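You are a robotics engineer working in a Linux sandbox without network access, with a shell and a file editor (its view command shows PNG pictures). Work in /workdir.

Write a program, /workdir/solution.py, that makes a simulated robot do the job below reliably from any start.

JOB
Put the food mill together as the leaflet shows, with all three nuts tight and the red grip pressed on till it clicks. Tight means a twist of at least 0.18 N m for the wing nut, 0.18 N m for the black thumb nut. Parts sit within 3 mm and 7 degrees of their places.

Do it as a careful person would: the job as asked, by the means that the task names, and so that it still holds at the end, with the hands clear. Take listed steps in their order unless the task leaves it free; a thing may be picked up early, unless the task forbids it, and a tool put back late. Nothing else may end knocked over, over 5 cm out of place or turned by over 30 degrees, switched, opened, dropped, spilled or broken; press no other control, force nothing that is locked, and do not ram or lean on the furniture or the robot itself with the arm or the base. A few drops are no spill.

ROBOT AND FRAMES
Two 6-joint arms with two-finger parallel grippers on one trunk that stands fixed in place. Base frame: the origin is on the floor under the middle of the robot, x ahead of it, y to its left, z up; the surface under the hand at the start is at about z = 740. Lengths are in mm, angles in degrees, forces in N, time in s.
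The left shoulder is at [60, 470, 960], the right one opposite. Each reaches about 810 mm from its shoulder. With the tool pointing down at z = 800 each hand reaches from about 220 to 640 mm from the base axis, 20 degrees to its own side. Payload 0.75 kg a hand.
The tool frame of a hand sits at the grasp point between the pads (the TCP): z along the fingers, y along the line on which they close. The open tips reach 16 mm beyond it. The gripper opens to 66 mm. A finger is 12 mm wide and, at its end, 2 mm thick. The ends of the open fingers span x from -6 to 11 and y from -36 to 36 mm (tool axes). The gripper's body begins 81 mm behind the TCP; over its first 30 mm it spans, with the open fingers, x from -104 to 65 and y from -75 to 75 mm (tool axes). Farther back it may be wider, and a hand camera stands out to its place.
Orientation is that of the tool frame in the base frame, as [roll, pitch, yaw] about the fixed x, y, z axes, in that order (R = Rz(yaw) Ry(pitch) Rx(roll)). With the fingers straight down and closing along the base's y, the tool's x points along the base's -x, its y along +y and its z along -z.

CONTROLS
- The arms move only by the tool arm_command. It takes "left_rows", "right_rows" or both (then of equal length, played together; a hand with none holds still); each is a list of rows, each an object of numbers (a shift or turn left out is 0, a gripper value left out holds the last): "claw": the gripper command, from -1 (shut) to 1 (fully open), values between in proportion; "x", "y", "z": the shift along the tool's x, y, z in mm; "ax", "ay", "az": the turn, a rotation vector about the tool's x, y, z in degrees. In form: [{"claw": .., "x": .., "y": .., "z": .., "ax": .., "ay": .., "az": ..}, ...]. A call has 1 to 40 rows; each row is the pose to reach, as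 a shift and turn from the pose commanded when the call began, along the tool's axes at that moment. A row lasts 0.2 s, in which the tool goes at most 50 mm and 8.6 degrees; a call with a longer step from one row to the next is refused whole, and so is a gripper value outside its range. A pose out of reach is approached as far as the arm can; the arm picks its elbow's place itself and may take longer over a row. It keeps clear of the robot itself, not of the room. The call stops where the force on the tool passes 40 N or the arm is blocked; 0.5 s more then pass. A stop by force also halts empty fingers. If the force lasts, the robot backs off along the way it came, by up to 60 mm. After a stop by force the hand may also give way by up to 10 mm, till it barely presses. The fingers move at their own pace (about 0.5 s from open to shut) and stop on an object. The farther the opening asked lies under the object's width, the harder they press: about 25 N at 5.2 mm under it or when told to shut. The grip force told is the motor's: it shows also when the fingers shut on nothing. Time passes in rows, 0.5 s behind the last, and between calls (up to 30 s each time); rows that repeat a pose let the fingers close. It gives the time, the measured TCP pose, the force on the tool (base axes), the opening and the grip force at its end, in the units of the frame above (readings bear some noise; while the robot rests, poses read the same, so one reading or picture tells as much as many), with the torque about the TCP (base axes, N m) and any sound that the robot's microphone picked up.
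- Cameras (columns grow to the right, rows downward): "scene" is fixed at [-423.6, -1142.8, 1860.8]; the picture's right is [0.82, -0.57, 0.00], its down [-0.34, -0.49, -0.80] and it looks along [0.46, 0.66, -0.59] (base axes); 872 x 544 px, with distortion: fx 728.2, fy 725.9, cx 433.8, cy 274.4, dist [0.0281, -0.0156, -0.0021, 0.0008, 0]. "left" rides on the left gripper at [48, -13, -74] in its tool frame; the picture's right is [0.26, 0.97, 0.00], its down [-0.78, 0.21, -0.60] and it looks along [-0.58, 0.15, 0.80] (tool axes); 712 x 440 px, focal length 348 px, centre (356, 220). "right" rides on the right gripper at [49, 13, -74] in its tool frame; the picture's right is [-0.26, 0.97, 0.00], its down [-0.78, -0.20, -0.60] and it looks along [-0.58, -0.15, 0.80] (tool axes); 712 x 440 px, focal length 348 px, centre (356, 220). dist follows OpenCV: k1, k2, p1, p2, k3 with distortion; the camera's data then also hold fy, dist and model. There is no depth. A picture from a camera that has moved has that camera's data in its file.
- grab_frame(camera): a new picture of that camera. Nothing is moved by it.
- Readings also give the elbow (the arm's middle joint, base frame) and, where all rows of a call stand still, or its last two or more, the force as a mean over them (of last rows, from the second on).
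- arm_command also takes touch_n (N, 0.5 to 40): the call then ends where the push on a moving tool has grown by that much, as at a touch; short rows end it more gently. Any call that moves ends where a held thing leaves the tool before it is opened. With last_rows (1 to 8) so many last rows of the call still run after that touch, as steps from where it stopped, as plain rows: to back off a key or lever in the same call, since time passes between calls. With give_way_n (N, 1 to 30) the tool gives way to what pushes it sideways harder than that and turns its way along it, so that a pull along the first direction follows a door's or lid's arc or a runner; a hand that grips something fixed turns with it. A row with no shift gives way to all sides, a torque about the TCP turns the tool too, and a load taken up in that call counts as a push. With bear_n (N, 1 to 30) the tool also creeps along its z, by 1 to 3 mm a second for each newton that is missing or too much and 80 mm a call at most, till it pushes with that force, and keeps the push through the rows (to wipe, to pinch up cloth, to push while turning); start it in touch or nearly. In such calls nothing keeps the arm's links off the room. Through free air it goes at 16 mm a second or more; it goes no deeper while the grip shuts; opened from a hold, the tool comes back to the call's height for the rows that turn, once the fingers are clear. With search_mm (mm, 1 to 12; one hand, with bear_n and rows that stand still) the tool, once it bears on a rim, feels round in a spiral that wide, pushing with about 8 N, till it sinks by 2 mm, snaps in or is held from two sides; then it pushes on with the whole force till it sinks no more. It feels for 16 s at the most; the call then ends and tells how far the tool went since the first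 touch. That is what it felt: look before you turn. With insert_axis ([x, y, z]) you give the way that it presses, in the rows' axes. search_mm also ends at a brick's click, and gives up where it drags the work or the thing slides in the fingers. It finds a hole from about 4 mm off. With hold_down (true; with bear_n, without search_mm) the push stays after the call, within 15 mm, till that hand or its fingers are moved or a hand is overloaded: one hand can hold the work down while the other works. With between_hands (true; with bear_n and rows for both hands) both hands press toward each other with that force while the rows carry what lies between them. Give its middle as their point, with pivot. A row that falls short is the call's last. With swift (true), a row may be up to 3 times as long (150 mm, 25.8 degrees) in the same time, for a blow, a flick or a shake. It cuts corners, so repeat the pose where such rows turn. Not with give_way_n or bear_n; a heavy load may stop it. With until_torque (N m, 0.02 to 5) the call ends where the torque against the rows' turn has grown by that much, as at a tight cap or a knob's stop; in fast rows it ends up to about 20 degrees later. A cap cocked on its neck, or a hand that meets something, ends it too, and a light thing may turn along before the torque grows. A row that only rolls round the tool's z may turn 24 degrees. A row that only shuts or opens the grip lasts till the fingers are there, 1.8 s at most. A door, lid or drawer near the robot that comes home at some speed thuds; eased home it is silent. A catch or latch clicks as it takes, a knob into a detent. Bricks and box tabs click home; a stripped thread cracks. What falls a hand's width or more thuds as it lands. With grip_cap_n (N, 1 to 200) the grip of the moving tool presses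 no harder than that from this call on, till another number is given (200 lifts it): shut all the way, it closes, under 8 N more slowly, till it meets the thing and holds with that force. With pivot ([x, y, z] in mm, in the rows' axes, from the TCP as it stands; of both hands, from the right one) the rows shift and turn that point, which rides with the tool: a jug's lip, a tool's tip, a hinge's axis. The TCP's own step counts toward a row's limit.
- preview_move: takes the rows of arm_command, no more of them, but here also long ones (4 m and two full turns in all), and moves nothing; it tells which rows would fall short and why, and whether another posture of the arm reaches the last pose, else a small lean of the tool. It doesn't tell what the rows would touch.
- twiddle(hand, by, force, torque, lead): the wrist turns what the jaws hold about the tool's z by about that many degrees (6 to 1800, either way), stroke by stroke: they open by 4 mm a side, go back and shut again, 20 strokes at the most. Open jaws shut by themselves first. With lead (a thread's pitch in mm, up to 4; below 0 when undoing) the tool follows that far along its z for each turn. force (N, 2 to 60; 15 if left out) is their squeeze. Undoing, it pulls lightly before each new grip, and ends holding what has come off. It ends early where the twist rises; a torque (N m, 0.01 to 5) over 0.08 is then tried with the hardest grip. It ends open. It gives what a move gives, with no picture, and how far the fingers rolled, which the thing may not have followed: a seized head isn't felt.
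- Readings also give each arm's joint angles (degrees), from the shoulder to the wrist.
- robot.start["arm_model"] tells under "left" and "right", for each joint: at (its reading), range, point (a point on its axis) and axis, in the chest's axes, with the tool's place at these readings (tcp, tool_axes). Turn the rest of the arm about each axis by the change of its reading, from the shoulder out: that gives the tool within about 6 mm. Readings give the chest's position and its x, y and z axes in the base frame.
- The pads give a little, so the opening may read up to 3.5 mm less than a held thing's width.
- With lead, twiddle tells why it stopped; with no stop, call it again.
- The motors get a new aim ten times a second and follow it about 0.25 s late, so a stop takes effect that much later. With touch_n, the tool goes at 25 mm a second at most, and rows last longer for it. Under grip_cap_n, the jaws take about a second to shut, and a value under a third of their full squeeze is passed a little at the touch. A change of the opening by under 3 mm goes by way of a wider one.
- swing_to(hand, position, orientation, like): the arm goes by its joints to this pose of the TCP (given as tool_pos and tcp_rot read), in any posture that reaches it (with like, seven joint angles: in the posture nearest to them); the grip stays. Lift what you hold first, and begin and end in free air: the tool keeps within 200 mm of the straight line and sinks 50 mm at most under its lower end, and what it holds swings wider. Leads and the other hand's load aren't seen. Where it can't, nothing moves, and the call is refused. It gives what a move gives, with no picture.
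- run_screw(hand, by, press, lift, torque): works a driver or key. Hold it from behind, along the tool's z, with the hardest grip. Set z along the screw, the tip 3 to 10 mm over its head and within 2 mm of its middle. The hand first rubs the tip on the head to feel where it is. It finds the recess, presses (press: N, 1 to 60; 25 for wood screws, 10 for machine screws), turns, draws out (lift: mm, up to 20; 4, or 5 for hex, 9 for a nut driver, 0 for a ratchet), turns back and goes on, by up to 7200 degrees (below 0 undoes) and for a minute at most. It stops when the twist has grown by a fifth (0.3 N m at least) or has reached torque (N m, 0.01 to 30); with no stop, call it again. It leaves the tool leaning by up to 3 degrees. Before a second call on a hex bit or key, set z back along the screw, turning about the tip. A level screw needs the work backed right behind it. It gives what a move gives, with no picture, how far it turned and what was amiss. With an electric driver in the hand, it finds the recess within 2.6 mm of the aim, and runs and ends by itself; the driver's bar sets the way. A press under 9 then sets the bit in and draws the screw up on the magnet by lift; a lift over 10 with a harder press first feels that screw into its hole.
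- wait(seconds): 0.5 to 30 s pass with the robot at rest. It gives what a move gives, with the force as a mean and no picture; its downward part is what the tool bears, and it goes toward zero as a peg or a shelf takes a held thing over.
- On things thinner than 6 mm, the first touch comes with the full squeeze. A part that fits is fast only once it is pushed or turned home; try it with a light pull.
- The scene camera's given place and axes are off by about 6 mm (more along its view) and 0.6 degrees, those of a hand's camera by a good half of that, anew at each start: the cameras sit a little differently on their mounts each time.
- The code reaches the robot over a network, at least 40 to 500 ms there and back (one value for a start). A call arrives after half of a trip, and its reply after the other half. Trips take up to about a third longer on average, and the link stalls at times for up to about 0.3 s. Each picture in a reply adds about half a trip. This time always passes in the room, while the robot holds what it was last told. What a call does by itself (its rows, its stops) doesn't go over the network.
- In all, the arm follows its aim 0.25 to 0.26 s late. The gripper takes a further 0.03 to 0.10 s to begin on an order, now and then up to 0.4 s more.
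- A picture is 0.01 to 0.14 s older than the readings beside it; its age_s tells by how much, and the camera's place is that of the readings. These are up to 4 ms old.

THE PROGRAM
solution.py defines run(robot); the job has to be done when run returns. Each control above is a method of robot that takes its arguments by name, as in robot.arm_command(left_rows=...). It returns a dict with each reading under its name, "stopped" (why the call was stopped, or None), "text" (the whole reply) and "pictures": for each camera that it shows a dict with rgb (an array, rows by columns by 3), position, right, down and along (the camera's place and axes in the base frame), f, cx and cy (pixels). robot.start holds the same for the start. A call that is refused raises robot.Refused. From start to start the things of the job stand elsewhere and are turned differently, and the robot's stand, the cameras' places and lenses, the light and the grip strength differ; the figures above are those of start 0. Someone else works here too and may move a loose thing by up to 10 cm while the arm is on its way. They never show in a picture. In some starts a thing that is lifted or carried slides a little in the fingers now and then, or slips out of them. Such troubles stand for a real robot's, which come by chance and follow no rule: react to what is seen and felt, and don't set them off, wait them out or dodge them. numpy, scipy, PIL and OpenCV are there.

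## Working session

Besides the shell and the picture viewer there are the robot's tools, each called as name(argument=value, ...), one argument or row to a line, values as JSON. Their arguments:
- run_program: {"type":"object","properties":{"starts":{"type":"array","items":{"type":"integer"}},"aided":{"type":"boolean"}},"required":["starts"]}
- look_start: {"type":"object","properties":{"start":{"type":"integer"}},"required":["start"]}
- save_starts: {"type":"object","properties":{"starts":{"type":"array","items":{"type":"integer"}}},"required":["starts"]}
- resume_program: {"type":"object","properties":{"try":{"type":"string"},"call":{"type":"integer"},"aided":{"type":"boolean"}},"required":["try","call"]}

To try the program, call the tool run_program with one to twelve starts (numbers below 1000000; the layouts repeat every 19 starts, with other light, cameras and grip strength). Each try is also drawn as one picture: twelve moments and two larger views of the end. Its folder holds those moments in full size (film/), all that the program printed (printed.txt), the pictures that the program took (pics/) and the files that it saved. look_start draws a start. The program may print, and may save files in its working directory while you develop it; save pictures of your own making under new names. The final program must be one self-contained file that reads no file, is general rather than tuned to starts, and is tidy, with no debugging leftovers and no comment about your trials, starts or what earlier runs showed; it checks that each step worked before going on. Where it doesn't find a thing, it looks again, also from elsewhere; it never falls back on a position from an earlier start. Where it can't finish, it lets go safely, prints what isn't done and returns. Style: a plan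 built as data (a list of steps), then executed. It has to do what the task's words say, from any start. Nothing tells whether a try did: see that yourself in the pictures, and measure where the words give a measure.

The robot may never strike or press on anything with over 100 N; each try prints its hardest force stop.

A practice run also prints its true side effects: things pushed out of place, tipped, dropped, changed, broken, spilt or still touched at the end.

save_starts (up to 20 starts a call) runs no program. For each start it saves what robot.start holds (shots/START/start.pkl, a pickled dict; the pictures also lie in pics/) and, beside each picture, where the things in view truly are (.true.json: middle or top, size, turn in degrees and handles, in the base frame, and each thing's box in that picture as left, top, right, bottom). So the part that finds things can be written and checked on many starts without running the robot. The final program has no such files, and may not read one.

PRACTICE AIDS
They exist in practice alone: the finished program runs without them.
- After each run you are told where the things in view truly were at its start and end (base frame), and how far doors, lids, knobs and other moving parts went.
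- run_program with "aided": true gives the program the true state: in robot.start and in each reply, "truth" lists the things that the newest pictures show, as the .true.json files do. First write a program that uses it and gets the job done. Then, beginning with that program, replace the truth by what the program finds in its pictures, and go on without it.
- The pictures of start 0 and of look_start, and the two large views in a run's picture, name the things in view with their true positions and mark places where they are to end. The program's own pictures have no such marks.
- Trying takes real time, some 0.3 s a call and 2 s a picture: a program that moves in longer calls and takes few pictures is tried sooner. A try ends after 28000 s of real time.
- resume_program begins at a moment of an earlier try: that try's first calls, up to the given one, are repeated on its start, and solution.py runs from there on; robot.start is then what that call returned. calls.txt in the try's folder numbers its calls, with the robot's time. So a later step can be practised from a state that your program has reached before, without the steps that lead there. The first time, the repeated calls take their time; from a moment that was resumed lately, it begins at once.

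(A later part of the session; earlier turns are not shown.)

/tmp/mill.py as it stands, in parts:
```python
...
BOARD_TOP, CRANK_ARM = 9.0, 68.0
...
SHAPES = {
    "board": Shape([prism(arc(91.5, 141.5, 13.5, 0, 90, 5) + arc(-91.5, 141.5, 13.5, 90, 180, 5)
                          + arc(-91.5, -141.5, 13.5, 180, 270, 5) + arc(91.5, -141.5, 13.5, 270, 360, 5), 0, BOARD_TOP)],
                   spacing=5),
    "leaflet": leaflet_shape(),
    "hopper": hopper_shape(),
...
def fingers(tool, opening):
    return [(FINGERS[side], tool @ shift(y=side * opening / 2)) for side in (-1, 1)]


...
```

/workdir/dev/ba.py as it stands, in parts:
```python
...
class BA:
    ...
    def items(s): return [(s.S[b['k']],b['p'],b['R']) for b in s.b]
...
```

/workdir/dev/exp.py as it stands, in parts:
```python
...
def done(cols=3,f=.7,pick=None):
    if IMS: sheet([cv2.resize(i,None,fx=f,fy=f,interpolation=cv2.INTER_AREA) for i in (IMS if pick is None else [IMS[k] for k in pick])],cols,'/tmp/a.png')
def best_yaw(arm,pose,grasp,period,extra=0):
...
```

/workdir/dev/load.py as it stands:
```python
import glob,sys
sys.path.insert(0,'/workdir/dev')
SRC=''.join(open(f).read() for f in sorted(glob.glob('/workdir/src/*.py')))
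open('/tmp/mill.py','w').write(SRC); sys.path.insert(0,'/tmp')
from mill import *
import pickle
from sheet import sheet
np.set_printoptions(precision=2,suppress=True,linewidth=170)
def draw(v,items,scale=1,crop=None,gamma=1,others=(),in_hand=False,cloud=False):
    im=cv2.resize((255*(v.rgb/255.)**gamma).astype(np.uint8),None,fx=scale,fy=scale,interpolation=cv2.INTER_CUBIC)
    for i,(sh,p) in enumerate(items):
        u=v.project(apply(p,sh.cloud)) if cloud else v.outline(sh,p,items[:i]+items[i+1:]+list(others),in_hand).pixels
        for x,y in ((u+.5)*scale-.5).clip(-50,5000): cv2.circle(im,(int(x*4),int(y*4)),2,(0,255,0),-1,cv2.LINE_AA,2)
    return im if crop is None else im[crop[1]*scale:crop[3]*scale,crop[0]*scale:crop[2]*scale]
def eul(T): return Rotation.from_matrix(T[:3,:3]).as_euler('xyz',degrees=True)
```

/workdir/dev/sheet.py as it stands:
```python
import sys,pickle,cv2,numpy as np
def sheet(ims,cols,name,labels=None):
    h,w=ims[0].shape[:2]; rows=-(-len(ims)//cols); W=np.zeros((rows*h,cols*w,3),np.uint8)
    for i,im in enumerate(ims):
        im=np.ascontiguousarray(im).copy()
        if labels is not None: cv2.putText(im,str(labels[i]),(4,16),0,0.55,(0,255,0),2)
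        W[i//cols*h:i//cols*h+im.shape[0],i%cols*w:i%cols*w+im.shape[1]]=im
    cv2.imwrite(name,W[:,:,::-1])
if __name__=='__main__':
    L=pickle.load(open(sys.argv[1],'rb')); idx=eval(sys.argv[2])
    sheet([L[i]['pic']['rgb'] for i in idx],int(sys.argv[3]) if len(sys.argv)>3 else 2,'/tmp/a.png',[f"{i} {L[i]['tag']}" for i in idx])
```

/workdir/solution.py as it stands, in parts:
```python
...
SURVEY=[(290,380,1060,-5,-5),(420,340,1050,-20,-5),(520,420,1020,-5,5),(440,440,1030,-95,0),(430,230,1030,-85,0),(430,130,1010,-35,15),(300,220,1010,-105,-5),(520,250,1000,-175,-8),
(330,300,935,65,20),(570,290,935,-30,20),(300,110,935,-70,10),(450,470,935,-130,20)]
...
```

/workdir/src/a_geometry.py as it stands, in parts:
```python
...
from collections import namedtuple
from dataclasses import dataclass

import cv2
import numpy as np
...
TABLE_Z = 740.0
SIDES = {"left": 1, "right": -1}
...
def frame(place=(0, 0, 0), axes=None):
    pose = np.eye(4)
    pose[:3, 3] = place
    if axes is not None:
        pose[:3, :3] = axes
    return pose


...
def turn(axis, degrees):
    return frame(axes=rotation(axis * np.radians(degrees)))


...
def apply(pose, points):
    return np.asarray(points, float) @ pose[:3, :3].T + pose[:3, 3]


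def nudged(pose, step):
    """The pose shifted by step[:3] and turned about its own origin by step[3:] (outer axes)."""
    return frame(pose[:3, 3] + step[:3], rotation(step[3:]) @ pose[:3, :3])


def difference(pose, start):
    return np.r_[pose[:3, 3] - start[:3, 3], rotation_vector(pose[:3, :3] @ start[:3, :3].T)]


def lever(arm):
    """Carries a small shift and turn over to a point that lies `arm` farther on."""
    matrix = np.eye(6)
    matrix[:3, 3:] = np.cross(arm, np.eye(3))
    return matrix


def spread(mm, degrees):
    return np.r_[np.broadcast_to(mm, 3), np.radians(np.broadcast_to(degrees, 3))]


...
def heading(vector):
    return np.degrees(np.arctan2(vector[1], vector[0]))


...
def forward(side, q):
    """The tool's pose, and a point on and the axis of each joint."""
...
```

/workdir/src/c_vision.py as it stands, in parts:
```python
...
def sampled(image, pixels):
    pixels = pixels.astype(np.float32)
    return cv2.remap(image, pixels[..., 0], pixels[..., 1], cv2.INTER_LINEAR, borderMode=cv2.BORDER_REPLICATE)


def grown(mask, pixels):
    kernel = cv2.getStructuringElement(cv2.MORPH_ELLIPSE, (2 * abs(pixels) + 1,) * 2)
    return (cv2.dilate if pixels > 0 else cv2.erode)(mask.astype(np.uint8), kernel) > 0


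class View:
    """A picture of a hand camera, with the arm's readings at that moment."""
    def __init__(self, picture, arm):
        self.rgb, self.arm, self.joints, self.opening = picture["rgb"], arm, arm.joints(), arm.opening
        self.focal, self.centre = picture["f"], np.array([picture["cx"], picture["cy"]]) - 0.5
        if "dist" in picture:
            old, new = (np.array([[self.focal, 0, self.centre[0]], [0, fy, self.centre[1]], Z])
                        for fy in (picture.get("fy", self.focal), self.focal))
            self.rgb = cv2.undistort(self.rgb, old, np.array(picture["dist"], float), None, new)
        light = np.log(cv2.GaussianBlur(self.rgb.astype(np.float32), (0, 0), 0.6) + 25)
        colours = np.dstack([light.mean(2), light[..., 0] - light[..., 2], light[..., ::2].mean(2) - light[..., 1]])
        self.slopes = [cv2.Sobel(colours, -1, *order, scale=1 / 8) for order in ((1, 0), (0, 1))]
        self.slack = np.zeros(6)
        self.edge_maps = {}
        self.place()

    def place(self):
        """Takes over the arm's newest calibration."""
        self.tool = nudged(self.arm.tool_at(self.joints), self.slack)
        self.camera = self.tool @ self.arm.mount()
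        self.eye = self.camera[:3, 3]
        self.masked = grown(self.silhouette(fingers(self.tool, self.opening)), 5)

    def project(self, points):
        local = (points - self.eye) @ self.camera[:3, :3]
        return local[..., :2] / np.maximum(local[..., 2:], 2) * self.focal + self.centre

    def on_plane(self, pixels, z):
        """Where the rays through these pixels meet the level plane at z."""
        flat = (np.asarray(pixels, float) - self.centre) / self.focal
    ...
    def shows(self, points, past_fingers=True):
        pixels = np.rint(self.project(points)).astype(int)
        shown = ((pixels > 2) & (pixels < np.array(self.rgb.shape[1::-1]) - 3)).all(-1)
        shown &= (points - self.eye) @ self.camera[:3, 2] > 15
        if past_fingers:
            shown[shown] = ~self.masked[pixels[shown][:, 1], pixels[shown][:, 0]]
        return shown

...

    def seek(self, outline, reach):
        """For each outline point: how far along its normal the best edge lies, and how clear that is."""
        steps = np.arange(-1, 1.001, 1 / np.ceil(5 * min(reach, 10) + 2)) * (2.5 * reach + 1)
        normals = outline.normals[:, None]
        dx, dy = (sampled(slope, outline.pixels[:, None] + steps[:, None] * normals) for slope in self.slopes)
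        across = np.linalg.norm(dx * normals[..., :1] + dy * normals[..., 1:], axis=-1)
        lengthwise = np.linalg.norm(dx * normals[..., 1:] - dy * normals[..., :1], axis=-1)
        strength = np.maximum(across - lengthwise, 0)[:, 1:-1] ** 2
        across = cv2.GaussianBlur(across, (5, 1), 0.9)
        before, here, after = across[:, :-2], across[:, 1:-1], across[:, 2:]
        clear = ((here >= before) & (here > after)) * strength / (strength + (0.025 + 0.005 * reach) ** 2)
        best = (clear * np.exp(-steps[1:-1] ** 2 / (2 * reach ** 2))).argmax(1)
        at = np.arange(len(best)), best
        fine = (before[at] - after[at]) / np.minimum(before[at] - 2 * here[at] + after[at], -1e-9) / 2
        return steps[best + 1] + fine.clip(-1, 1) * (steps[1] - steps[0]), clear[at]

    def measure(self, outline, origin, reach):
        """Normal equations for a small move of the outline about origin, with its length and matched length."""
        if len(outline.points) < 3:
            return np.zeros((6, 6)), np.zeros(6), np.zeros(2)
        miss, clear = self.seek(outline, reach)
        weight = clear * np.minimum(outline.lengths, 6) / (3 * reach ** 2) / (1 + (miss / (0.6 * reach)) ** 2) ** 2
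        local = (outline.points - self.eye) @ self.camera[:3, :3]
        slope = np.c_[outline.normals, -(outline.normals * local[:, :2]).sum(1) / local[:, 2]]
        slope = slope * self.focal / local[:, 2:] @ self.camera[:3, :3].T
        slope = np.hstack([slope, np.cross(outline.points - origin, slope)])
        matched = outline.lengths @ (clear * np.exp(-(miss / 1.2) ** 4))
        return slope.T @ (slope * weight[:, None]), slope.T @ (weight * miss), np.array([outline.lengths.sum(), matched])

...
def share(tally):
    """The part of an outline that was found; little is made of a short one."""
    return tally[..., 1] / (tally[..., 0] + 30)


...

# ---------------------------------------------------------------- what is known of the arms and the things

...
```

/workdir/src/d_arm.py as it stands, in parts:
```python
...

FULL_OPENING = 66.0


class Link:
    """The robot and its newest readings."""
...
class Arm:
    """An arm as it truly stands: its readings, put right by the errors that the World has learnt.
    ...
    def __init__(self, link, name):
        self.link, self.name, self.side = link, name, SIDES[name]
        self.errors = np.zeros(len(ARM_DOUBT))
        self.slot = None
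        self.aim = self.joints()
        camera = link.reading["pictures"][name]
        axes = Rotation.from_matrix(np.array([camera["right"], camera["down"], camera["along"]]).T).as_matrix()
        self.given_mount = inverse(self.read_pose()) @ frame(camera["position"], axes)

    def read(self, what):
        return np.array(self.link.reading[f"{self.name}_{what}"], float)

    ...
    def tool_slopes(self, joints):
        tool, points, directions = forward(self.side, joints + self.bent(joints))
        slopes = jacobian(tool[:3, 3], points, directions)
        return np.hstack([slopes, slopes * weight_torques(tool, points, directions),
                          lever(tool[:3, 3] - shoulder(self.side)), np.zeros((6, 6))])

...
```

run_program(
  starts=[3,5,7,8,9,10,11,12,13,14,17,18],
  aided=true,
)

```text
start 3: the program ran to its end; ended at 116 s after 60 calls; force stops 0; side effects: none; picture: runs/026_start3/film.png
truly, at the start (base frame, mm): food mill hopper middle [476.0, 100.0, 806.0], turned -90.0 degrees; sieve disc middle [365.0, 312.0, 758.0], turned 7.0 degrees; mill paddle middle [518.0, 458.0, 800.0], turned -94.0 degrees; spacer sleeve middle [648.0, 204.0, 761.0], turned -96.0 degrees; bridge bar middle [482.0, -302.0, 751.0], turned 79.0 degrees; mill crank middle [575.0, -73.0, 761.0], turned 26.0 degrees; wing nut middle [333.0, -314.0, 748.0], turned 160.0 degrees; wing nut middle [305.0, 67.0, 748.0], turned 1.0 degrees; black thumb nut middle [350.0, -128.0, 757.0], turned -81.0 degrees; red crank grip middle [290.0, 136.0, 759.0], turned -180.0 degrees; blue drying board middle [450.0, 374.0, 753.0], turned -85.0 degrees; blue drying board middle [440.0, -155.0, 744.0], turned -92.0 degrees
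truly, at the end (base frame, mm): food mill hopper middle [476.0, 100.0, 806.0], turned -90.0 degrees; sieve disc middle [365.0, 312.0, 758.0], turned 7.0 degrees; mill paddle middle [518.0, 458.0, 800.0], turned -94.0 degrees; spacer sleeve middle [648.0, 204.0, 761.0], turned -96.0 degrees; bridge bar middle [482.0, -302.0, 751.0], turned 79.0 degrees; mill crank middle [575.0, -73.0, 761.0], turned 26.0 degrees; wing nut middle [333.0, -314.0, 748.0], turned 160.0 degrees; wing nut middle [305.0, 67.0, 748.0], turned 1.0 degrees; black thumb nut middle [350.0, -128.0, 757.0], turned -81.0 degrees; red crank grip middle [290.0, 136.0, 759.0], turned -180.0 degrees; blue drying board middle [450.0, 374.0, 753.0], turned -85.0 degrees

start 5: the program ran to its end; ended at 124 s after 61 calls; force stops 0; side effects: none; picture: runs/026_start5/film.png
truly, at the start (base frame, mm): food mill hopper middle [476.0, 50.0, 806.0], turned -90.0 degrees; sieve disc middle [329.0, 289.0, 758.0], turned 123.0 degrees; mill paddle middle [395.0, 484.0, 791.0], turned -46.0 degrees; spacer sleeve middle [635.0, 287.0, 761.0], turned -41.0 degrees; bridge bar middle [388.0, -218.0, 753.0], turned -79.0 degrees; mill crank middle [300.0, 45.0, 752.0], turned 77.0 degrees; wing nut middle [663.0, -190.0, 748.0], turned 70.0 degrees; wing nut middle [469.0, -141.0, 757.0], turned -175.0 degrees; black thumb nut middle [500.0, -344.0, 748.0], turned -12.0 degrees; red crank grip middle [280.0, -149.0, 753.0], turned -88.0 degrees; blue drying board middle [456.0, -220.0, 744.0], turned -90.0 degrees; blue drying board middle [456.0, 320.0, 753.0], turned -90.0 degrees
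truly, at the end (base frame, mm): food mill hopper middle [476.0, 50.0, 806.0], turned -90.0 degrees; sieve disc middle [329.0, 289.0, 758.0], turned 123.0 degrees; mill paddle middle [395.0, 484.0, 791.0], turned -46.0 degrees; spacer sleeve middle [635.0, 287.0, 761.0], turned -41.0 degrees; bridge bar middle [388.0, -218.0, 753.0], turned -79.0 degrees; mill crank middle [300.0, 45.0, 752.0], turned 77.0 degrees; wing nut middle [663.0, -190.0, 748.0], turned 70.0 degrees; wing nut middle [469.0, -141.0, 757.0], turned -175.0 degrees; black thumb nut middle [500.0, -344.0, 748.0], turned -12.0 degrees; red crank grip middle [280.0, -149.0, 753.0], turned -88.0 degrees; blue drying board middle [456.0, 320.0, 753.0], turned -90.0 degrees

start 7: the program ran to its end; ended at 136 s after 60 calls; force stops 0; side effects: none; picture: runs/026_start7/film.png
truly, at the start (base frame, mm): food mill hopper middle [510.0, 104.0, 806.0], turned -89.0 degrees; sieve disc middle [388.0, 413.0, 758.0], turned -172.0 degrees; mill paddle middle [642.0, 383.0, 800.0], turned 144.0 degrees; spacer sleeve middle [553.0, 460.0, 770.0], turned -65.0 degrees; bridge bar middle [474.0, -310.0, 750.0], turned -68.0 degrees; mill crank middle [369.0, -86.0, 761.0], turned -160.0 degrees; wing nut middle [600.0, -248.0, 757.0], turned -144.0 degrees; wing nut middle [634.0, -205.0, 757.0], turned 170.0 degrees; black thumb nut middle [621.0, -69.0, 754.0], turned 161.0 degrees; red crank grip middle [334.0, -200.0, 768.0], turned -24.0 degrees; blue drying board middle [492.0, -163.0, 744.0], turned -100.0 degrees
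truly, at the end (base frame, mm): food mill hopper middle [510.0, 104.0, 806.0], turned -89.0 degrees; sieve disc middle [388.0, 413.0, 758.0], turned -172.0 degrees; mill paddle middle [642.0, 383.0, 800.0], turned 144.0 degrees; spacer sleeve middle [553.0, 460.0, 770.0], turned -65.0 degrees; bridge bar middle [474.0, -310.0, 750.0], turned -68.0 degrees; mill crank middle [369.0, -86.0, 761.0], turned -160.0 degrees; wing nut middle [600.0, -248.0, 757.0], turned -144.0 degrees; wing nut middle [634.0, -205.0, 757.0], turned 170.0 degrees; black thumb nut middle [621.0, -69.0, 754.0], turned 161.0 degrees; red crank grip middle [334.0, -200.0, 768.0], turned -24.0 degrees; blue drying board middle [520.0, 371.0, 753.0], turned -92.0 degrees

start 8: the program ran to its end; ended at 120 s after 60 calls; force stops 0; side effects: none; picture: runs/026_start8/film.png
truly, at the start (base frame, mm): food mill hopper middle [476.0, 0.0, 806.0], turned -90.0 degrees; sieve disc middle [448.0, 216.0, 758.0], turned -79.0 degrees; mill paddle middle [355.0, 384.0, 792.0], turned -149.0 degrees; spacer sleeve middle [486.0, 338.0, 770.0], turned -85.0 degrees; bridge bar middle [406.0, -408.0, 749.0], turned 15.0 degrees; mill crank middle [291.0, -189.0, 759.0], turned -64.0 degrees; wing nut middle [296.0, -103.0, 748.0], turned -7.0 degrees; wing nut middle [507.0, -143.0, 748.0], turned -169.0 degrees; black thumb nut middle [650.0, -215.0, 748.0], turned 160.0 degrees; red crank grip middle [601.0, -333.0, 768.0], turned 167.0 degrees; blue drying board middle [456.0, -270.0, 744.0], turned -90.0 degrees; blue drying board middle [467.0, 265.0, 753.0], turned -82.0 degrees
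truly, at the end (base frame, mm): food mill hopper middle [476.0, 0.0, 806.0], turned -90.0 degrees; sieve disc middle [448.0, 216.0, 758.0], turned -79.0 degrees; mill paddle middle [355.0, 384.0, 792.0], turned -149.0 degrees; spacer sleeve middle [486.0, 338.0, 770.0], turned -85.0 degrees; bridge bar middle [406.0, -408.0, 749.0], turned 15.0 degrees; mill crank middle [291.0, -189.0, 759.0], turned -64.0 degrees; wing nut middle [296.0, -103.0, 748.0], turned -7.0 degrees; wing nut middle [507.0, -143.0, 748.0], turned -169.0 degrees; red crank grip middle [601.0, -333.0, 768.0], turned 167.0 degrees; blue drying board middle [456.0, -270.0, 744.0], turned -90.0 degrees; blue drying board middle [467.0, 265.0, 753.0], turned -82.0 degrees

start 9: the program ran to its end; ended at 113 s after 61 calls; force stops 0; side effects: none; picture: runs/026_start9/film.png
truly, at the start (base frame, mm): food mill hopper middle [516.0, 95.0, 806.0], turned -87.0 degrees; sieve disc middle [411.0, 327.0, 758.0], turned 32.0 degrees; mill paddle middle [608.0, 418.0, 800.0], turned 113.0 degrees; spacer sleeve middle [470.0, 434.0, 770.0], turned -174.0 degrees; bridge bar middle [579.0, -299.0, 751.0], turned -119.0 degrees; mill crank middle [694.0, -146.0, 758.0], turned 12.0 degrees; wing nut middle [619.0, -129.0, 757.0], turned 123.0 degrees; wing nut middle [558.0, -84.0, 757.0], turned -97.0 degrees; black thumb nut middle [322.0, -146.0, 748.0], turned 49.0 degrees; red crank grip middle [476.0, -352.0, 759.0], turned -131.0 degrees; blue drying board middle [514.0, -158.0, 744.0], turned -92.0 degrees; blue drying board middle [531.0, 360.0, 753.0], turned -84.0 degrees
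truly, at the end (base frame, mm): food mill hopper middle [516.0, 95.0, 806.0], turned -87.0 degrees; sieve disc middle [411.0, 327.0, 758.0], turned 32.0 degrees; mill paddle middle [608.0, 418.0, 800.0], turned 113.0 degrees; spacer sleeve middle [470.0, 434.0, 770.0], turned -174.0 degrees; bridge bar middle [579.0, -299.0, 751.0], turned -119.0 degrees; mill crank middle [694.0, -146.0, 758.0], turned 12.0 degrees; wing nut middle [619.0, -129.0, 757.0], turned 123.0 degrees; wing nut middle [558.0, -84.0, 757.0], turned -97.0 degrees; black thumb nut middle [322.0, -146.0, 748.0], turned 49.0 degrees; red crank grip middle [476.0, -352.0, 759.0], turned -131.0 degrees; blue drying board middle [531.0, 360.0, 753.0], turned -84.0 degrees

start 10: the program ran to its end; ended at 132 s after 61 calls; force stops 0; side effects: none; picture: runs/026_start10/film.png
truly, at the start (base frame, mm): food mill hopper middle [511.0, 14.0, 806.0], turned -91.0 degrees; sieve disc middle [381.0, 336.0, 758.0], turned 93.0 degrees; mill paddle middle [501.0, 247.0, 800.0], turned 176.0 degrees; spacer sleeve middle [341.0, 2.0, 761.0], turned -142.0 degrees; bridge bar middle [457.0, -338.0, 753.0], turned -173.0 degrees; mill crank middle [338.0, -170.0, 757.0], turned 108.0 degrees; wing nut middle [415.0, -403.0, 748.0], turned -21.0 degrees; wing nut middle [478.0, -141.0, 748.0], turned 83.0 degrees; black thumb nut middle [497.0, -437.0, 748.0], turned 64.0 degrees; red crank grip middle [535.0, -154.0, 759.0], turned 108.0 degrees; blue drying board middle [506.0, -270.0, 744.0], turned -90.0 degrees; blue drying board middle [503.0, 268.0, 753.0], turned -94.0 degrees
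truly, at the end (base frame, mm): food mill hopper middle [511.0, 14.0, 806.0], turned -91.0 degrees; sieve disc middle [381.0, 336.0, 758.0], turned 93.0 degrees; mill paddle middle [501.0, 247.0, 800.0], turned 176.0 degrees; spacer sleeve middle [341.0, 2.0, 761.0], turned -142.0 degrees; bridge bar middle [457.0, -338.0, 753.0], turned -173.0 degrees; mill crank middle [338.0, -170.0, 757.0], turned 108.0 degrees; wing nut middle [415.0, -403.0, 748.0], turned -21.0 degrees; wing nut middle [478.0, -141.0, 748.0], turned 83.0 degrees; black thumb nut middle [497.0, -437.0, 748.0], turned 64.0 degrees; red crank grip middle [535.0, -154.0, 759.0], turned 108.0 degrees

start 11: the program ran to its end; ended at 122 s after 61 calls; force stops 0; side effects: none; picture: runs/026_start11/film.png
truly, at the start (base frame, mm): food mill hopper middle [514.0, 89.0, 806.0], turned 179.0 degrees; sieve disc middle [381.0, 422.0, 758.0], turned 146.0 degrees; mill paddle middle [606.0, 292.0, 800.0], turned -85.0 degrees; bridge bar middle [395.0, -260.0, 753.0], turned 24.0 degrees; mill crank middle [609.0, -191.0, 761.0], turned 81.0 degrees; wing nut middle [294.0, -35.0, 748.0], turned -155.0 degrees; wing nut middle [404.0, -103.0, 757.0], turned 131.0 degrees; black thumb nut middle [581.0, -329.0, 748.0], turned -102.0 degrees; red crank grip middle [325.0, -96.0, 768.0], turned -128.0 degrees; blue drying board middle [456.0, -170.0, 744.0], turned -90.0 degrees
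truly, at the end (base frame, mm): food mill hopper middle [514.0, 89.0, 806.0], turned 179.0 degrees; sieve disc middle [381.0, 422.0, 758.0], turned 146.0 degrees; mill paddle middle [606.0, 292.0, 800.0], turned -85.0 degrees; spacer sleeve middle [504.0, 543.0, 761.0], turned 112.0 degrees; bridge bar middle [395.0, -260.0, 753.0], turned 24.0 degrees; mill crank middle [609.0, -191.0, 761.0], turned 81.0 degrees; wing nut middle [294.0, -35.0, 748.0], turned -155.0 degrees; black thumb nut middle [581.0, -329.0, 748.0], turned -102.0 degrees; red crank grip middle [325.0, -96.0, 768.0], turned -128.0 degrees; blue drying board middle [456.0, 370.0, 753.0], turned -90.0 degrees

start 12: the program ran to its end; ended at 132 s after 61 calls; force stops 0; side effects: none; picture: runs/026_start12/film.png
truly, at the start (base frame, mm): food mill hopper middle [439.0, 154.0, 806.0], turned -92.0 degrees; sieve disc middle [314.0, 368.0, 758.0], turned 9.0 degrees; mill paddle middle [564.0, 440.0, 800.0], turned 32.0 degrees; spacer sleeve middle [421.0, 452.0, 770.0], turned 13.0 degrees; bridge bar middle [423.0, -270.0, 750.0], turned -111.0 degrees; mill crank middle [408.0, -2.0, 759.0], turned -168.0 degrees; wing nut middle [486.0, -64.0, 757.0], turned -93.0 degrees; wing nut middle [589.0, -190.0, 757.0], turned -77.0 degrees; black thumb nut middle [280.0, -18.0, 748.0], turned -109.0 degrees; red crank grip middle [283.0, -95.0, 759.0], turned -37.0 degrees; blue drying board middle [472.0, -117.0, 744.0], turned -93.0 degrees; blue drying board middle [457.0, 417.0, 753.0], turned -95.0 degrees
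truly, at the end (base frame, mm): food mill hopper middle [439.0, 154.0, 806.0], turned -92.0 degrees; sieve disc middle [314.0, 368.0, 758.0], turned 9.0 degrees; mill paddle middle [564.0, 440.0, 800.0], turned 32.0 degrees; spacer sleeve middle [421.0, 452.0, 770.0], turned 13.0 degrees; bridge bar middle [423.0, -270.0, 750.0], turned -111.0 degrees; mill crank middle [408.0, -2.0, 759.0], turned -168.0 degrees; wing nut middle [486.0, -64.0, 757.0], turned -93.0 degrees; wing nut middle [589.0, -190.0, 757.0], turned -77.0 degrees; black thumb nut middle [280.0, -18.0, 748.0], turned -109.0 degrees; red crank grip middle [283.0, -95.0, 759.0], turned -37.0 degrees; blue drying board middle [457.0, 417.0, 753.0], turned -95.0 degrees

start 13: the program ran to its end; ended at 124 s after 62 calls; force stops 0; side effects: none; picture: runs/026_start13/film.png
truly, at the start (base frame, mm): food mill hopper middle [460.0, 7.0, 806.0], turned -95.0 degrees; sieve disc middle [281.0, 225.0, 758.0], turned -69.0 degrees; mill paddle middle [376.0, 414.0, 792.0], turned -151.0 degrees; spacer sleeve middle [548.0, 336.0, 770.0], turned 113.0 degrees; bridge bar middle [536.0, -440.0, 744.0], turned 24.0 degrees; mill crank middle [279.0, 2.0, 752.0], turned 103.0 degrees; wing nut middle [393.0, -277.0, 757.0], turned -59.0 degrees; wing nut middle [651.0, -314.0, 748.0], turned -83.0 degrees; black thumb nut middle [647.0, -256.0, 748.0], turned -58.0 degrees; blue drying board middle [456.0, -270.0, 744.0], turned -90.0 degrees; blue drying board middle [443.0, 269.0, 753.0], turned -92.0 degrees
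truly, at the end (base frame, mm): food mill hopper middle [460.0, 7.0, 806.0], turned -95.0 degrees; sieve disc middle [281.0, 225.0, 758.0], turned -69.0 degrees; mill paddle middle [376.0, 414.0, 792.0], turned -151.0 degrees; spacer sleeve middle [548.0, 336.0, 770.0], turned 113.0 degrees; bridge bar middle [536.0, -440.0, 744.0], turned 24.0 degrees; mill crank middle [279.0, 2.0, 752.0], turned 103.0 degrees; wing nut middle [393.0, -277.0, 757.0], turned -59.0 degrees; wing nut middle [651.0, -314.0, 748.0], turned -83.0 degrees; black thumb nut middle [647.0, -256.0, 748.0], turned -58.0 degrees; red crank grip middle [270.0, -131.0, 759.0], turned 17.0 degrees; blue drying board middle [443.0, 269.0, 753.0], turned -92.0 degrees; blue drying board middle [456.0, -270.0, 744.0], turned -90.0 degrees

start 14: the program ran to its end; ended at 135 s after 62 calls; force stops 0; side effects: none; picture: runs/026_start14/film.png
truly, at the start (base frame, mm): food mill hopper middle [445.0, 93.0, 806.0], turned -90.0 degrees; sieve disc middle [337.0, 364.0, 758.0], turned -94.0 degrees; mill paddle middle [586.0, 300.0, 800.0], turned -59.0 degrees; spacer sleeve middle [472.0, 446.0, 770.0], turned -39.0 degrees; bridge bar middle [619.0, -267.0, 753.0], turned 156.0 degrees; mill crank middle [321.0, -83.0, 759.0], turned -1.0 degrees; wing nut middle [369.0, -218.0, 757.0], turned 115.0 degrees; wing nut middle [552.0, -61.0, 752.0], turned 89.0 degrees; black thumb nut middle [515.0, -159.0, 757.0], turned 162.0 degrees; red crank grip middle [408.0, -108.0, 768.0], turned -169.0 degrees; blue drying board middle [483.0, -173.0, 744.0], turned -91.0 degrees; blue drying board middle [461.0, 358.0, 753.0], turned -88.0 degrees
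truly, at the end (base frame, mm): food mill hopper middle [445.0, 93.0, 806.0], turned -90.0 degrees; sieve disc middle [337.0, 364.0, 758.0], turned -94.0 degrees; mill paddle middle [586.0, 300.0, 800.0], turned -59.0 degrees; spacer sleeve middle [472.0, 446.0, 770.0], turned -39.0 degrees; bridge bar middle [619.0, -267.0, 753.0], turned 156.0 degrees; mill crank middle [321.0, -83.0, 759.0], turned -1.0 degrees; wing nut middle [369.0, -218.0, 757.0], turned 115.0 degrees; wing nut middle [552.0, -61.0, 752.0], turned 89.0 degrees; black thumb nut middle [515.0, -159.0, 757.0], turned 162.0 degrees; red crank grip middle [408.0, -108.0, 768.0], turned -169.0 degrees; blue drying board middle [461.0, 358.0, 753.0], turned -88.0 degrees

start 17: the program ran to its end; ended at 111 s after 60 calls; force stops 0; side effects: none; picture: runs/026_start17/film.png
truly, at the start (base frame, mm): food mill hopper middle [476.0, 50.0, 806.0], turned -90.0 degrees; sieve disc middle [453.0, 276.0, 758.0], turned -135.0 degrees; mill paddle middle [587.0, 257.0, 800.0], turned 179.0 degrees; spacer sleeve middle [322.0, 472.0, 761.0], turned -39.0 degrees; bridge bar middle [570.0, -323.0, 752.0], turned 98.0 degrees; mill crank middle [386.0, -181.0, 761.0], turned -99.0 degrees; wing nut middle [555.0, -121.0, 757.0], turned 1.0 degrees; wing nut middle [503.0, -79.0, 746.0], turned -3.0 degrees; black thumb nut middle [433.0, -115.0, 757.0], turned 20.0 degrees; red crank grip middle [474.0, -394.0, 759.0], turned -89.0 degrees; blue drying board middle [468.0, -204.0, 744.0], turned -87.0 degrees
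truly, at the end (base frame, mm): food mill hopper middle [476.0, 50.0, 806.0], turned -90.0 degrees; sieve disc middle [453.0, 276.0, 758.0], turned -135.0 degrees; mill paddle middle [587.0, 257.0, 800.0], turned 179.0 degrees; spacer sleeve middle [322.0, 472.0, 761.0], turned -39.0 degrees; bridge bar middle [570.0, -323.0, 752.0], turned 98.0 degrees; mill crank middle [386.0, -181.0, 761.0], turned -99.0 degrees; wing nut middle [503.0, -79.0, 746.0], turned -3.0 degrees; black thumb nut middle [433.0, -115.0, 757.0], turned 20.0 degrees; red crank grip middle [474.0, -394.0, 759.0], turned -89.0 degrees; blue drying board middle [479.0, 306.0, 753.0], turned -91.0 degrees

start 18: the program ran to its end; ended at 114 s after 60 calls; force stops 0; side effects: none; picture: runs/026_start18/film.png
truly, at the start (base frame, mm): food mill hopper middle [524.0, 49.0, 806.0], turned 89.0 degrees; sieve disc middle [308.0, 268.0, 758.0], turned -152.0 degrees; mill paddle middle [516.0, 457.0, 792.0], turned -111.0 degrees; spacer sleeve middle [375.0, 399.0, 770.0], turned -17.0 degrees; bridge bar middle [498.0, -402.0, 744.0], turned 150.0 degrees; mill crank middle [326.0, -13.0, 752.0], turned -96.0 degrees; wing nut middle [347.0, -158.0, 757.0], turned 121.0 degrees; wing nut middle [387.0, -273.0, 757.0], turned 140.0 degrees; black thumb nut middle [412.0, -104.0, 757.0], turned 4.0 degrees; red crank grip middle [321.0, 96.0, 759.0], turned -172.0 degrees; blue drying board middle [485.0, -201.0, 744.0], turned -88.0 degrees
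truly, at the end (base frame, mm): food mill hopper middle [524.0, 49.0, 806.0], turned 89.0 degrees; sieve disc middle [308.0, 268.0, 758.0], turned -152.0 degrees; mill paddle middle [516.0, 457.0, 792.0], turned -111.0 degrees; spacer sleeve middle [375.0, 399.0, 770.0], turned -17.0 degrees; bridge bar middle [498.0, -402.0, 744.0], turned 150.0 degrees; mill crank middle [326.0, -13.0, 752.0], turned -96.0 degrees; wing nut middle [347.0, -158.0, 757.0], turned 121.0 degrees; wing nut middle [387.0, -273.0, 757.0], turned 140.0 degrees; black thumb nut middle [412.0, -104.0, 757.0], turned 4.0 degrees; red crank grip middle [321.0, 96.0, 759.0], turned -172.0 degrees; blue drying board middle [461.0, 314.0, 753.0], turned -93.0 degrees
```

```bash
cd /workdir
cp solution.py dev/record.py; cat > /tmp/t.py <<'E'
import sys; sys.path.insert(0,'/workdir/dev')
from load import *
ims=[]
for k in (1,2,3,4,5,6,7,8,9,10,11,12,13,14,17,18):
    st,out,tr=pickle.load(open(f'/workdir/data/survey{k}.pkl','rb'))
    for i in (0,17) if k%2 else (5,12):
        im=cv2.resize(out[i][1]['rgb'],None,fx=.45,fy=.45,interpolation=cv2.INTER_AREA); cv2.putText(im,f'{k}/{i}',(3,190),0,.5,(255,255,0),1); ims.append(im)
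sheet(ims,6,'/tmp/a.png')
E
python /tmp/t.py
```

```text
(no output)
```

View /tmp/a.png

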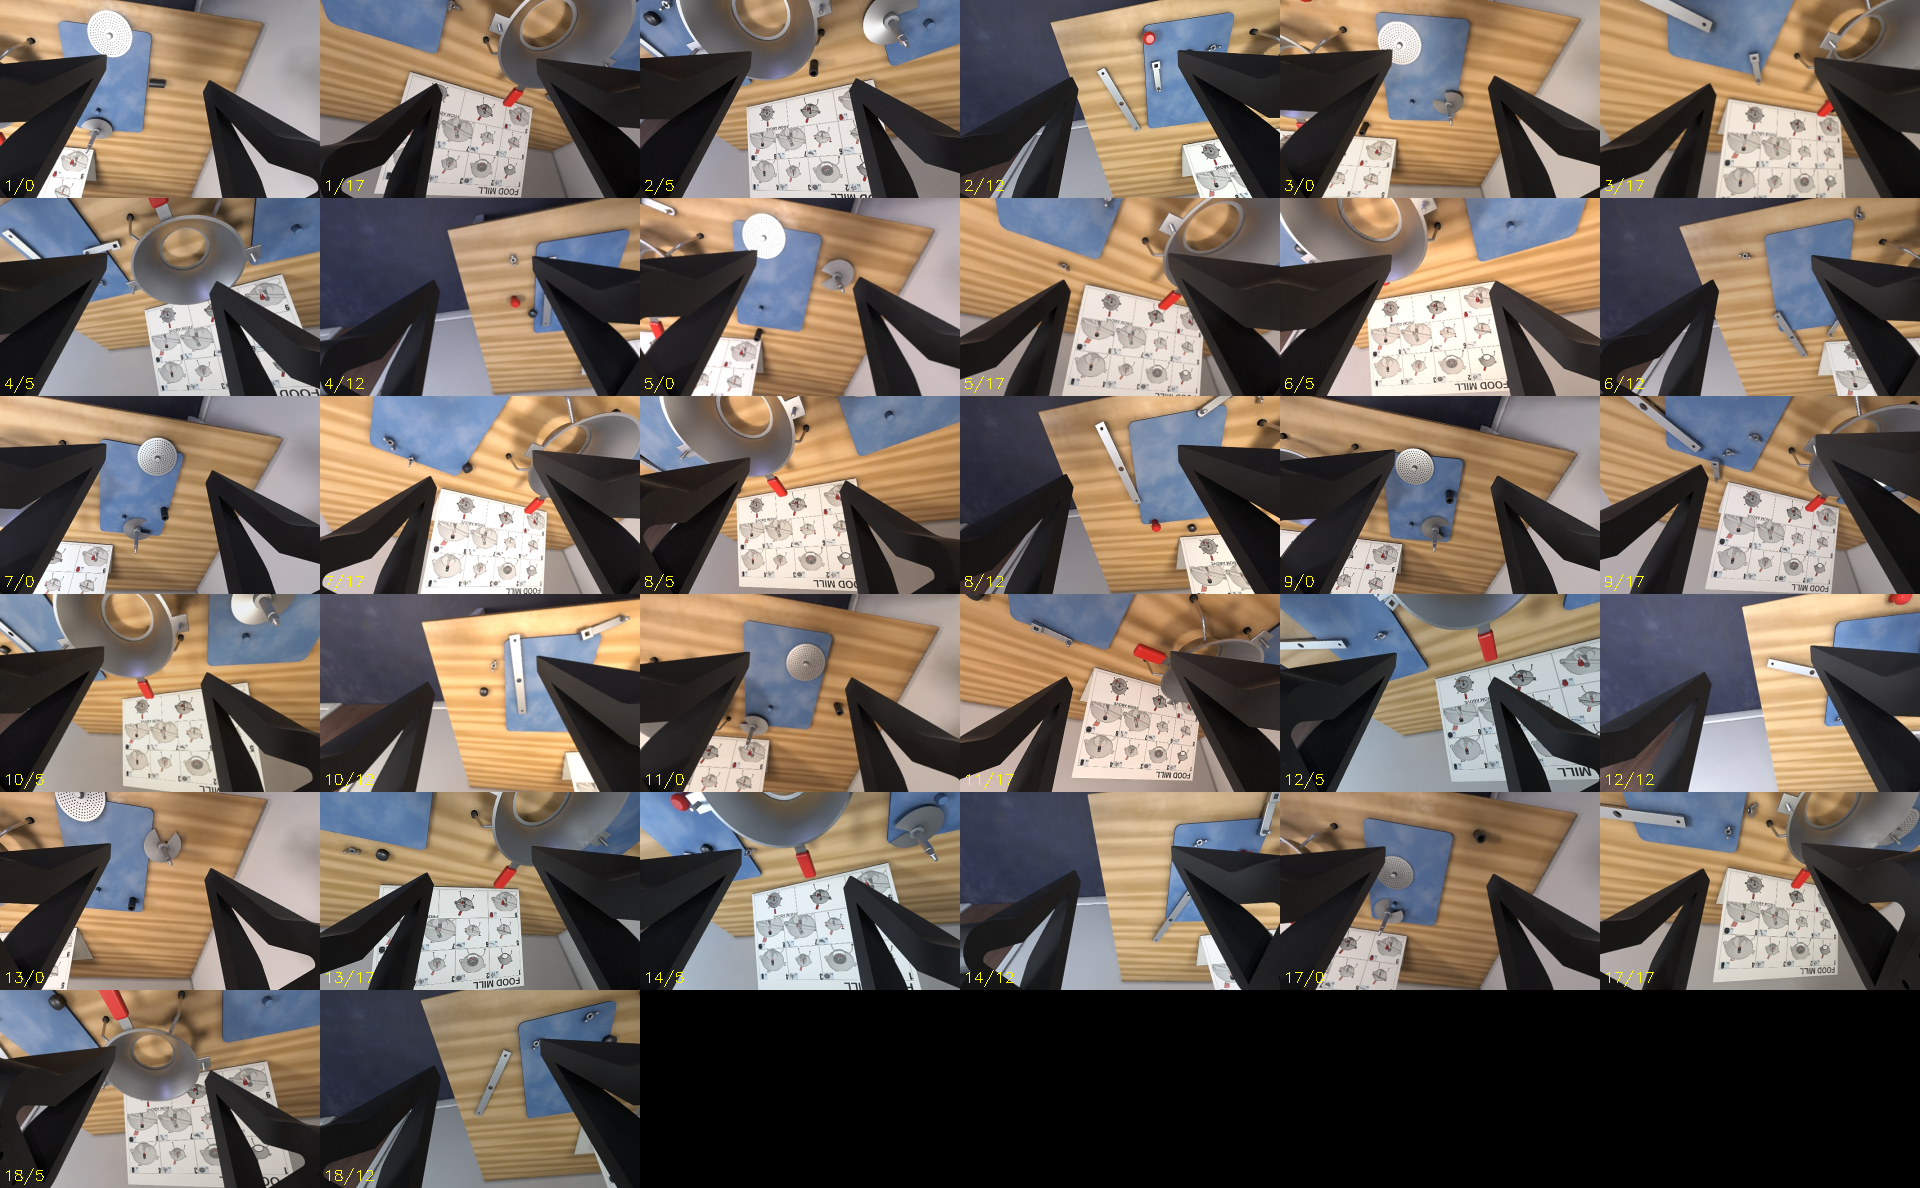

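```bash
cd /workdir && cp -r src src_old && python - <<'E'
import re
s=open('src/c_vision.py').read()
head=s[:s.index('# ---------------------------------------------------------------- what is known')]
head=head.replace('''        self.slopes = [cv2.Sobel''','''        self.warmth = cv2.GaussianBlur(colours[..., 1], (0, 0), 0.8)
        self.slopes = [cv2.Sobel''')
head=head.replace('''        self.edge_maps = {}
        self.place()
''','''        self.edge_maps = {}
        self.place()

    @cached_property
    def grounds(self):
        """Where the picture shows bare wood, and where a blue board (the floor is blue too, but dark)."""
        red, green, blue = cv2.split(cv2.GaussianBlur(self.rgb.astype(np.float32), (0, 0), 1) + 25)
        wood = (self.warmth > 0.33) & (green > 0.6 * red)
        bright = np.median(red[wood]) if wood.any() else 255
        return grown(wood, -1), grown((self.warmth < -0.22) & (blue > 0.6 * bright), -2)

    @cached_property
    def borders(self):
        wood, board = self.grounds
        return cv2.GaussianBlur(np.float32(grown(wood, 4) & grown(board, 5)), (0, 0), 2)
''')
head=head.replace('''    def seek(self, outline, reach):
        """For each outline point: how far along its normal the best edge lies, and how clear that is."""
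        steps = np.arange(-1, 1.001, 1 / np.ceil(5 * min(reach, 10) + 2)) * (2.5 * reach + 1)
''','''    def seek_border(self, outline, reach):
        """For each outline point: how far along its normal a board borders on wood, and how clearly."""
        steps = np.arange(-2.5 * reach, 2.5 * reach, 1.5)
        clear = sampled(self.borders, outline.pixels[:, None] + steps[:, None] * outline.normals[:, None])
        best = (clear * np.exp(-steps ** 2 / (2 * reach ** 2))).argmax(1)
        return steps[best], clear[np.arange(len(best)), best]

    def seek_edge(self, outline, reach):
        """For each outline point: how far along its normal the best edge lies, and how clear that is."""
        steps = np.linspace(-1, 1, 2 * int(np.ceil(5 * min(reach, 10) + 2)) + 1) * (2.5 * reach + 1)
''')
head=head.replace('''    def measure(self, outline, origin, reach):''','''    def measure(self, outline, origin, reach, by_colour=False):''')
head=head.replace('''miss, clear = self.seek(outline, reach)''','''miss, clear = (self.seek_border if by_colour else self.seek_edge)(outline, reach)''')
open('src/c_vision.py','w').write(head)
s=open('src/a_geometry.py').read()
s=s.replace('from dataclasses import dataclass\n','from dataclasses import dataclass\nfrom functools import cached_property\n')
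open('src/a_geometry.py','w').write(s)
E
cat > src/e_survey.py <<'E'
# ---------------------------------------------------------------- calibration

@dataclass(eq=False)
class Thing:
    name: str
    kind: str
    pose: np.ndarray = None      # in the base frame; None while it is not found or is in a hand
    fitted: bool = False

    @property
    def shape(self):
        return SHAPES[self.kind]


VIEW_DOUBT = spread(0.3, 0.07)
STANDING_DOUBT = spread((100, 100, 0.1), (0.03, 0.03, 30))


def calibrate(arms, views, things, reaches, by_colour=False):
    """Fits the arms' errors and the poses of things that stand on the table to all views at once.

    Returns how well each thing was matched.
    """
    doubts = [ARM_DOUBT] * len(arms) + [STANDING_DOUBT] * len(things) + [VIEW_DOUBT] * len(views)
    ends = np.cumsum([len(doubt) for doubt in doubts])
    slots = {owner: slice(end - len(doubt), end) for owner, doubt, end in zip([*arms, *things, *views], doubts, ends)}
    weights = np.concatenate(doubts) ** -2.0
    for reach in reaches:
        offsets = ([arm.errors for arm in arms] + [difference(thing.pose, stood(thing.pose)) for thing in things]
                   + [view.slack for view in views])
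        normal, pull = np.diag(weights), -weights * np.concatenate(offsets)
        tallies = {thing: np.zeros(2) for thing in things}
        for view in views:
            hand, tool = fingers(view.tool, view.opening), view.tool[:3, 3]
            targets = [(None, *finger, [other]) for finger, other in zip(hand, hand[::-1])]
            targets += [(thing, thing.shape, thing.pose, scenery(things, but=[thing])) for thing in things]
            for thing, shape, pose, cover in targets:
                outline, middle = view.outline(shape, pose, cover, in_hand=thing is None), apply(pose, shape.middle)
                rows = np.zeros((6, len(weights)))
                rows[:, slots[view.arm]][:, -6:] = -lever(middle - view.eye) @ np.kron(np.eye(2), view.tool[:3, :3])
                if thing is None:
                    matrix, vector, _ = view.measure(outline, middle, min(reach, 12))
                else:
                    matrix, vector, counts = view.measure(outline, middle, reach, by_colour)
                    tallies[thing] += counts
                    rows[:, slots[thing]] = lever(middle - pose[:3, 3])
                    rows[:, slots[view]] = -lever(middle - tool)
                    rows[:, slots[view.arm]] -= lever(middle - tool) @ view.arm.tool_slopes(view.joints)
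                blur = np.linalg.inv(np.eye(6) + matrix * np.r_[[0.12] * 3, [0.15 / shape.radius] * 3] ** 2)
                normal += rows.T @ blur @ matrix @ rows
                pull += rows.T @ blur @ vector
        change = np.linalg.solve(normal, pull)
        for arm in arms:
            arm.errors = arm.errors + change[slots[arm]]
        for thing in things:
            thing.pose = nudged(thing.pose, change[slots[thing]])
        for view in views:
            view.slack = view.slack + change[slots[view]]
            view.place()
    return {thing: share(tally) for thing, tally in tallies.items()}


def stood(pose, z=TABLE_Z):
    return frame((*pose[:2, 3], z)) @ turn(Z, heading(pose[:3, 0]))


def scenery(things, but=()):
    return [(thing.shape, thing.pose) for thing in things if thing.pose is not None and thing not in but]


# ---------------------------------------------------------------- finding things

CELL = 4.0
CELLS = np.stack(np.meshgrid(np.arange(180, 900, CELL), np.arange(-660, 660, CELL), indexing="ij"), -1)


def from_above(view, image, z):
    """An image of this view laid out over the CELLS at height z; zero where it doesn't show them."""
    points = np.dstack([CELLS, np.full(CELLS.shape[:2], z)])
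    return sampled(np.float32(image), view.project(points)) * view.shows(points)


def guess_board(views, side):
    """The place on this side where a board covers most blue and least wood."""
    votes = sum(from_above(view, 1.0 * view.grounds[1] - 0.5 * view.grounds[0], TABLE_Z + BOARD_TOP) for view in views)
    offsets, found = np.mgrid[-50:51, -50:51].transpose(1, 2, 0) * CELL, []
    for yaw in range(0, 180, 6):
        inside = (abs(offsets @ turn(Z, yaw)[:2, :2]) < (105, 155)).all(-1)
        scores = cv2.filter2D(votes, -1, np.float32(inside), borderType=cv2.BORDER_CONSTANT) * (CELLS[..., 1] * side > 0)
        found.append((scores.max(), yaw, *CELLS.reshape(-1, 2)[scores.argmax()]))
    _, yaw, x, y = max(found)
    return frame((x, y, TABLE_Z)) @ turn(Z, yaw)


E
python - <<'E'
s=open('/workdir/src/d_arm.py').read()
s=s.replace('''FULL_OPENING = 66.0
''','''FULL_OPENING = 66.0
ARM_DOUBT = np.r_[np.radians([2, 1.5, 1.5, 4, 4, 2]), np.radians([0, 0.08, 0.15, 0.2, 0.2, 0]) + 1e-6,
                  spread(12, 0.12), spread(3, 0.35)]
''').replace("        self.slot = None\n","")
open('/workdir/src/d_arm.py','w').write(s)
E
cat > dev/off.py <<'E'
from load import *
import time
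KS=[1,2,3,4,5,6,7,8,9,10,11,12,13,14,17,18]
class FakeRobot: pass
def replay(k):
    st,out,tr=pickle.load(open(f'/workdir/data/survey{k}.pkl','rb'))
    rb=FakeRobot(); rb.start=st; link=Link(rb); arms={h:Arm(link,h) for h in SIDES}; views=[]
    for h,pic,r in out: link.reading=r; views.append(View(pic,arms[h]))
    T=[]
    for t in tr:
        if not any(o['name']==t['name'] and np.linalg.norm(np.subtract(o['centre'],t['centre']))<3 for o in T): T.append(t)
    return arms,views,T
E
cat > /tmp/t.py <<'E'
import sys; sys.path.insert(0,'/workdir/dev')
from off import *
for k in map(int,sys.argv[1:]):
    t0=time.time(); arms,views,T=replay(k); A=list(arms.values())
    high=views[:8]+views[12:20]
    B=[Thing('b','board',guess_board([v for v in high if v.arm is a][:4],a.side)) for a in A]
    g=[b.pose[:2,3].copy() for b in B]
    s0=calibrate(A,high,B,(50,50,40,30,20,14,10,6),True)
    s1=calibrate(A,high,B,(5,4,3,2,1.5))
    s=calibrate(A,views,B,(5,3,2,1.5,1.2))
    dz=[v.tool[2,3]-forward(v.arm.side,v.joints)[0][2,3] for v in views]
    tb=sorted([t for t in T if 'board' in t['name']],key=lambda t:-t['centre'][1])
    print(k,'%.0fs'%(time.time()-t0),np.array([*s0.values(),*s1.values(),*s.values()]),'guess',*[(x-b.pose[:2,3]).round() for x,b in zip(g,B)],'err',*[(b.pose[:2,3]-t['centre'][:2]).round() for b,t in zip(B,tb)],'dz %.0f %.0f'%(min(dz),max(dz)),'slack',np.std([v.slack[:3] for v in views]).round(2),np.degrees(np.std([v.slack[3:] for v in views])).round(3),flush=True)
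    pickle.dump(([a.errors for a in A],[b.pose for b in B],[v.slack for v in views]),open(f'/tmp/cal{k}.pkl','wb'))
E
export OMP_NUM_THREADS=1 OPENBLAS_NUM_THREADS=1; python -c "import sys; sys.path.insert(0,'dev'); import load"; (python /tmp/t.py 1 2 3 4 5 6 7 8 > /tmp/o1 2>&1 & sleep 1; python /tmp/t.py 9 10 11 12 13 14 17 18 >/tmp/o2 2>&1; wait); cat /tmp/o1 /tmp/o2
```

```text
1 12s [0.24 0.29 0.68 0.75 0.7  0.77] guess [15. -4.] [10.  3.] err [-3.  2.] [-1. -1.] dz -1 1 slack 0.1 0.029
2 9s [0.24 0.31 0.62 0.78 0.61 0.78] guess [15. 19.] [  0. -29.] err [-2.  3.] [-0.  1.] dz -3 4 slack 0.11 0.037
3 11s [0.21 0.21 0.66 0.69 0.65 0.69] guess [-19. -11.] [ 25. -20.] err [1. 1.] [-1. -1.] dz -3 9 slack 0.09 0.031
4 4s [0.27 0.21 0.72 0.69 0.7  0.69] guess [  9. -11.] [-14.   0.] err [-0.  2.] [2. 1.] dz -1 3 slack 0.1 0.026
5 4s [0.23 0.24 0.68 0.68 0.68 0.68] guess [ 6. 25.] [22. 23.] err [-2. -5.] [-6. -7.] dz -2 4 slack 0.13 0.042
6 6s [0.23 0.27 0.67 0.67 0.7  0.66] guess [ 10. -47.] [ 15. -17.] err [-6.  7.] [-3.  3.] dz -2 6 slack 0.11 0.036
7 8s [0.21 0.25 0.67 0.7  0.65 0.7 ] guess [-17. -23.] [  3. -16.] err [1. 4.] [1. 3.] dz -2 3 slack 0.11 0.042
8 8s [0.23 0.21 0.71 0.69 0.72 0.6 ] guess [-3. 13.] [-6. 10.] err [ 4. -2.] [ 2. -4.] dz -5 4 slack 0.13 0.037
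9 7s [0.22 0.11 0.63 0.48 0.51 0.4 ] guess [-8. 16.] [-14.  19.] err [ 5. -4.] [ 4. -5.] dz -7 9 slack 0.14 0.042
10 12s [0.19 0.14 0.71 0.69 0.7  0.68] guess [-25.  29.] [ 7. 53.] err [ 6. -9.] [ -1. -11.] dz -4 5 slack 0.11 0.04
11 11s [0.19 0.21 0.76 0.72 0.75 0.71] guess [  9. -11.] [-8.  3.] err [-1.  5.] [4. 3.] dz -4 3 slack 0.09 0.032
12 8s [0.11 0.2  0.64 0.66 0.54 0.68] guess [-11.   4.] [13. -5.] err [ 2. -1.] [-1. -2.] dz -1 8 slack 0.12 0.033
13 8s [0.24 0.28 0.69 0.78 0.69 0.81] guess [ -5. -14.] [ -4. -28.] err [2. 5.] [4. 2.] dz -3 3 slack 0.11 0.034
14 9s [0.12 0.2  0.63 0.71 0.61 0.7 ] guess [  1. -10.] [6. 6.] err [2. 0.] [ 3. -1.] dz -2 3 slack 0.12 0.04
17 8s [0.3  0.26 0.68 0.67 0.69 0.6 ] guess [-20.   3.] [-38. -17.] err [9. 3.] [10.  1.] dz -1 11 slack 0.11 0.032
18 9s [0.19 0.27 0.71 0.75 0.64 0.73] guess [-1.  5.] [-18.   7.] err [-0.  1.] [ 1. -2.] dz -5 9 slack 0.14 0.034
```

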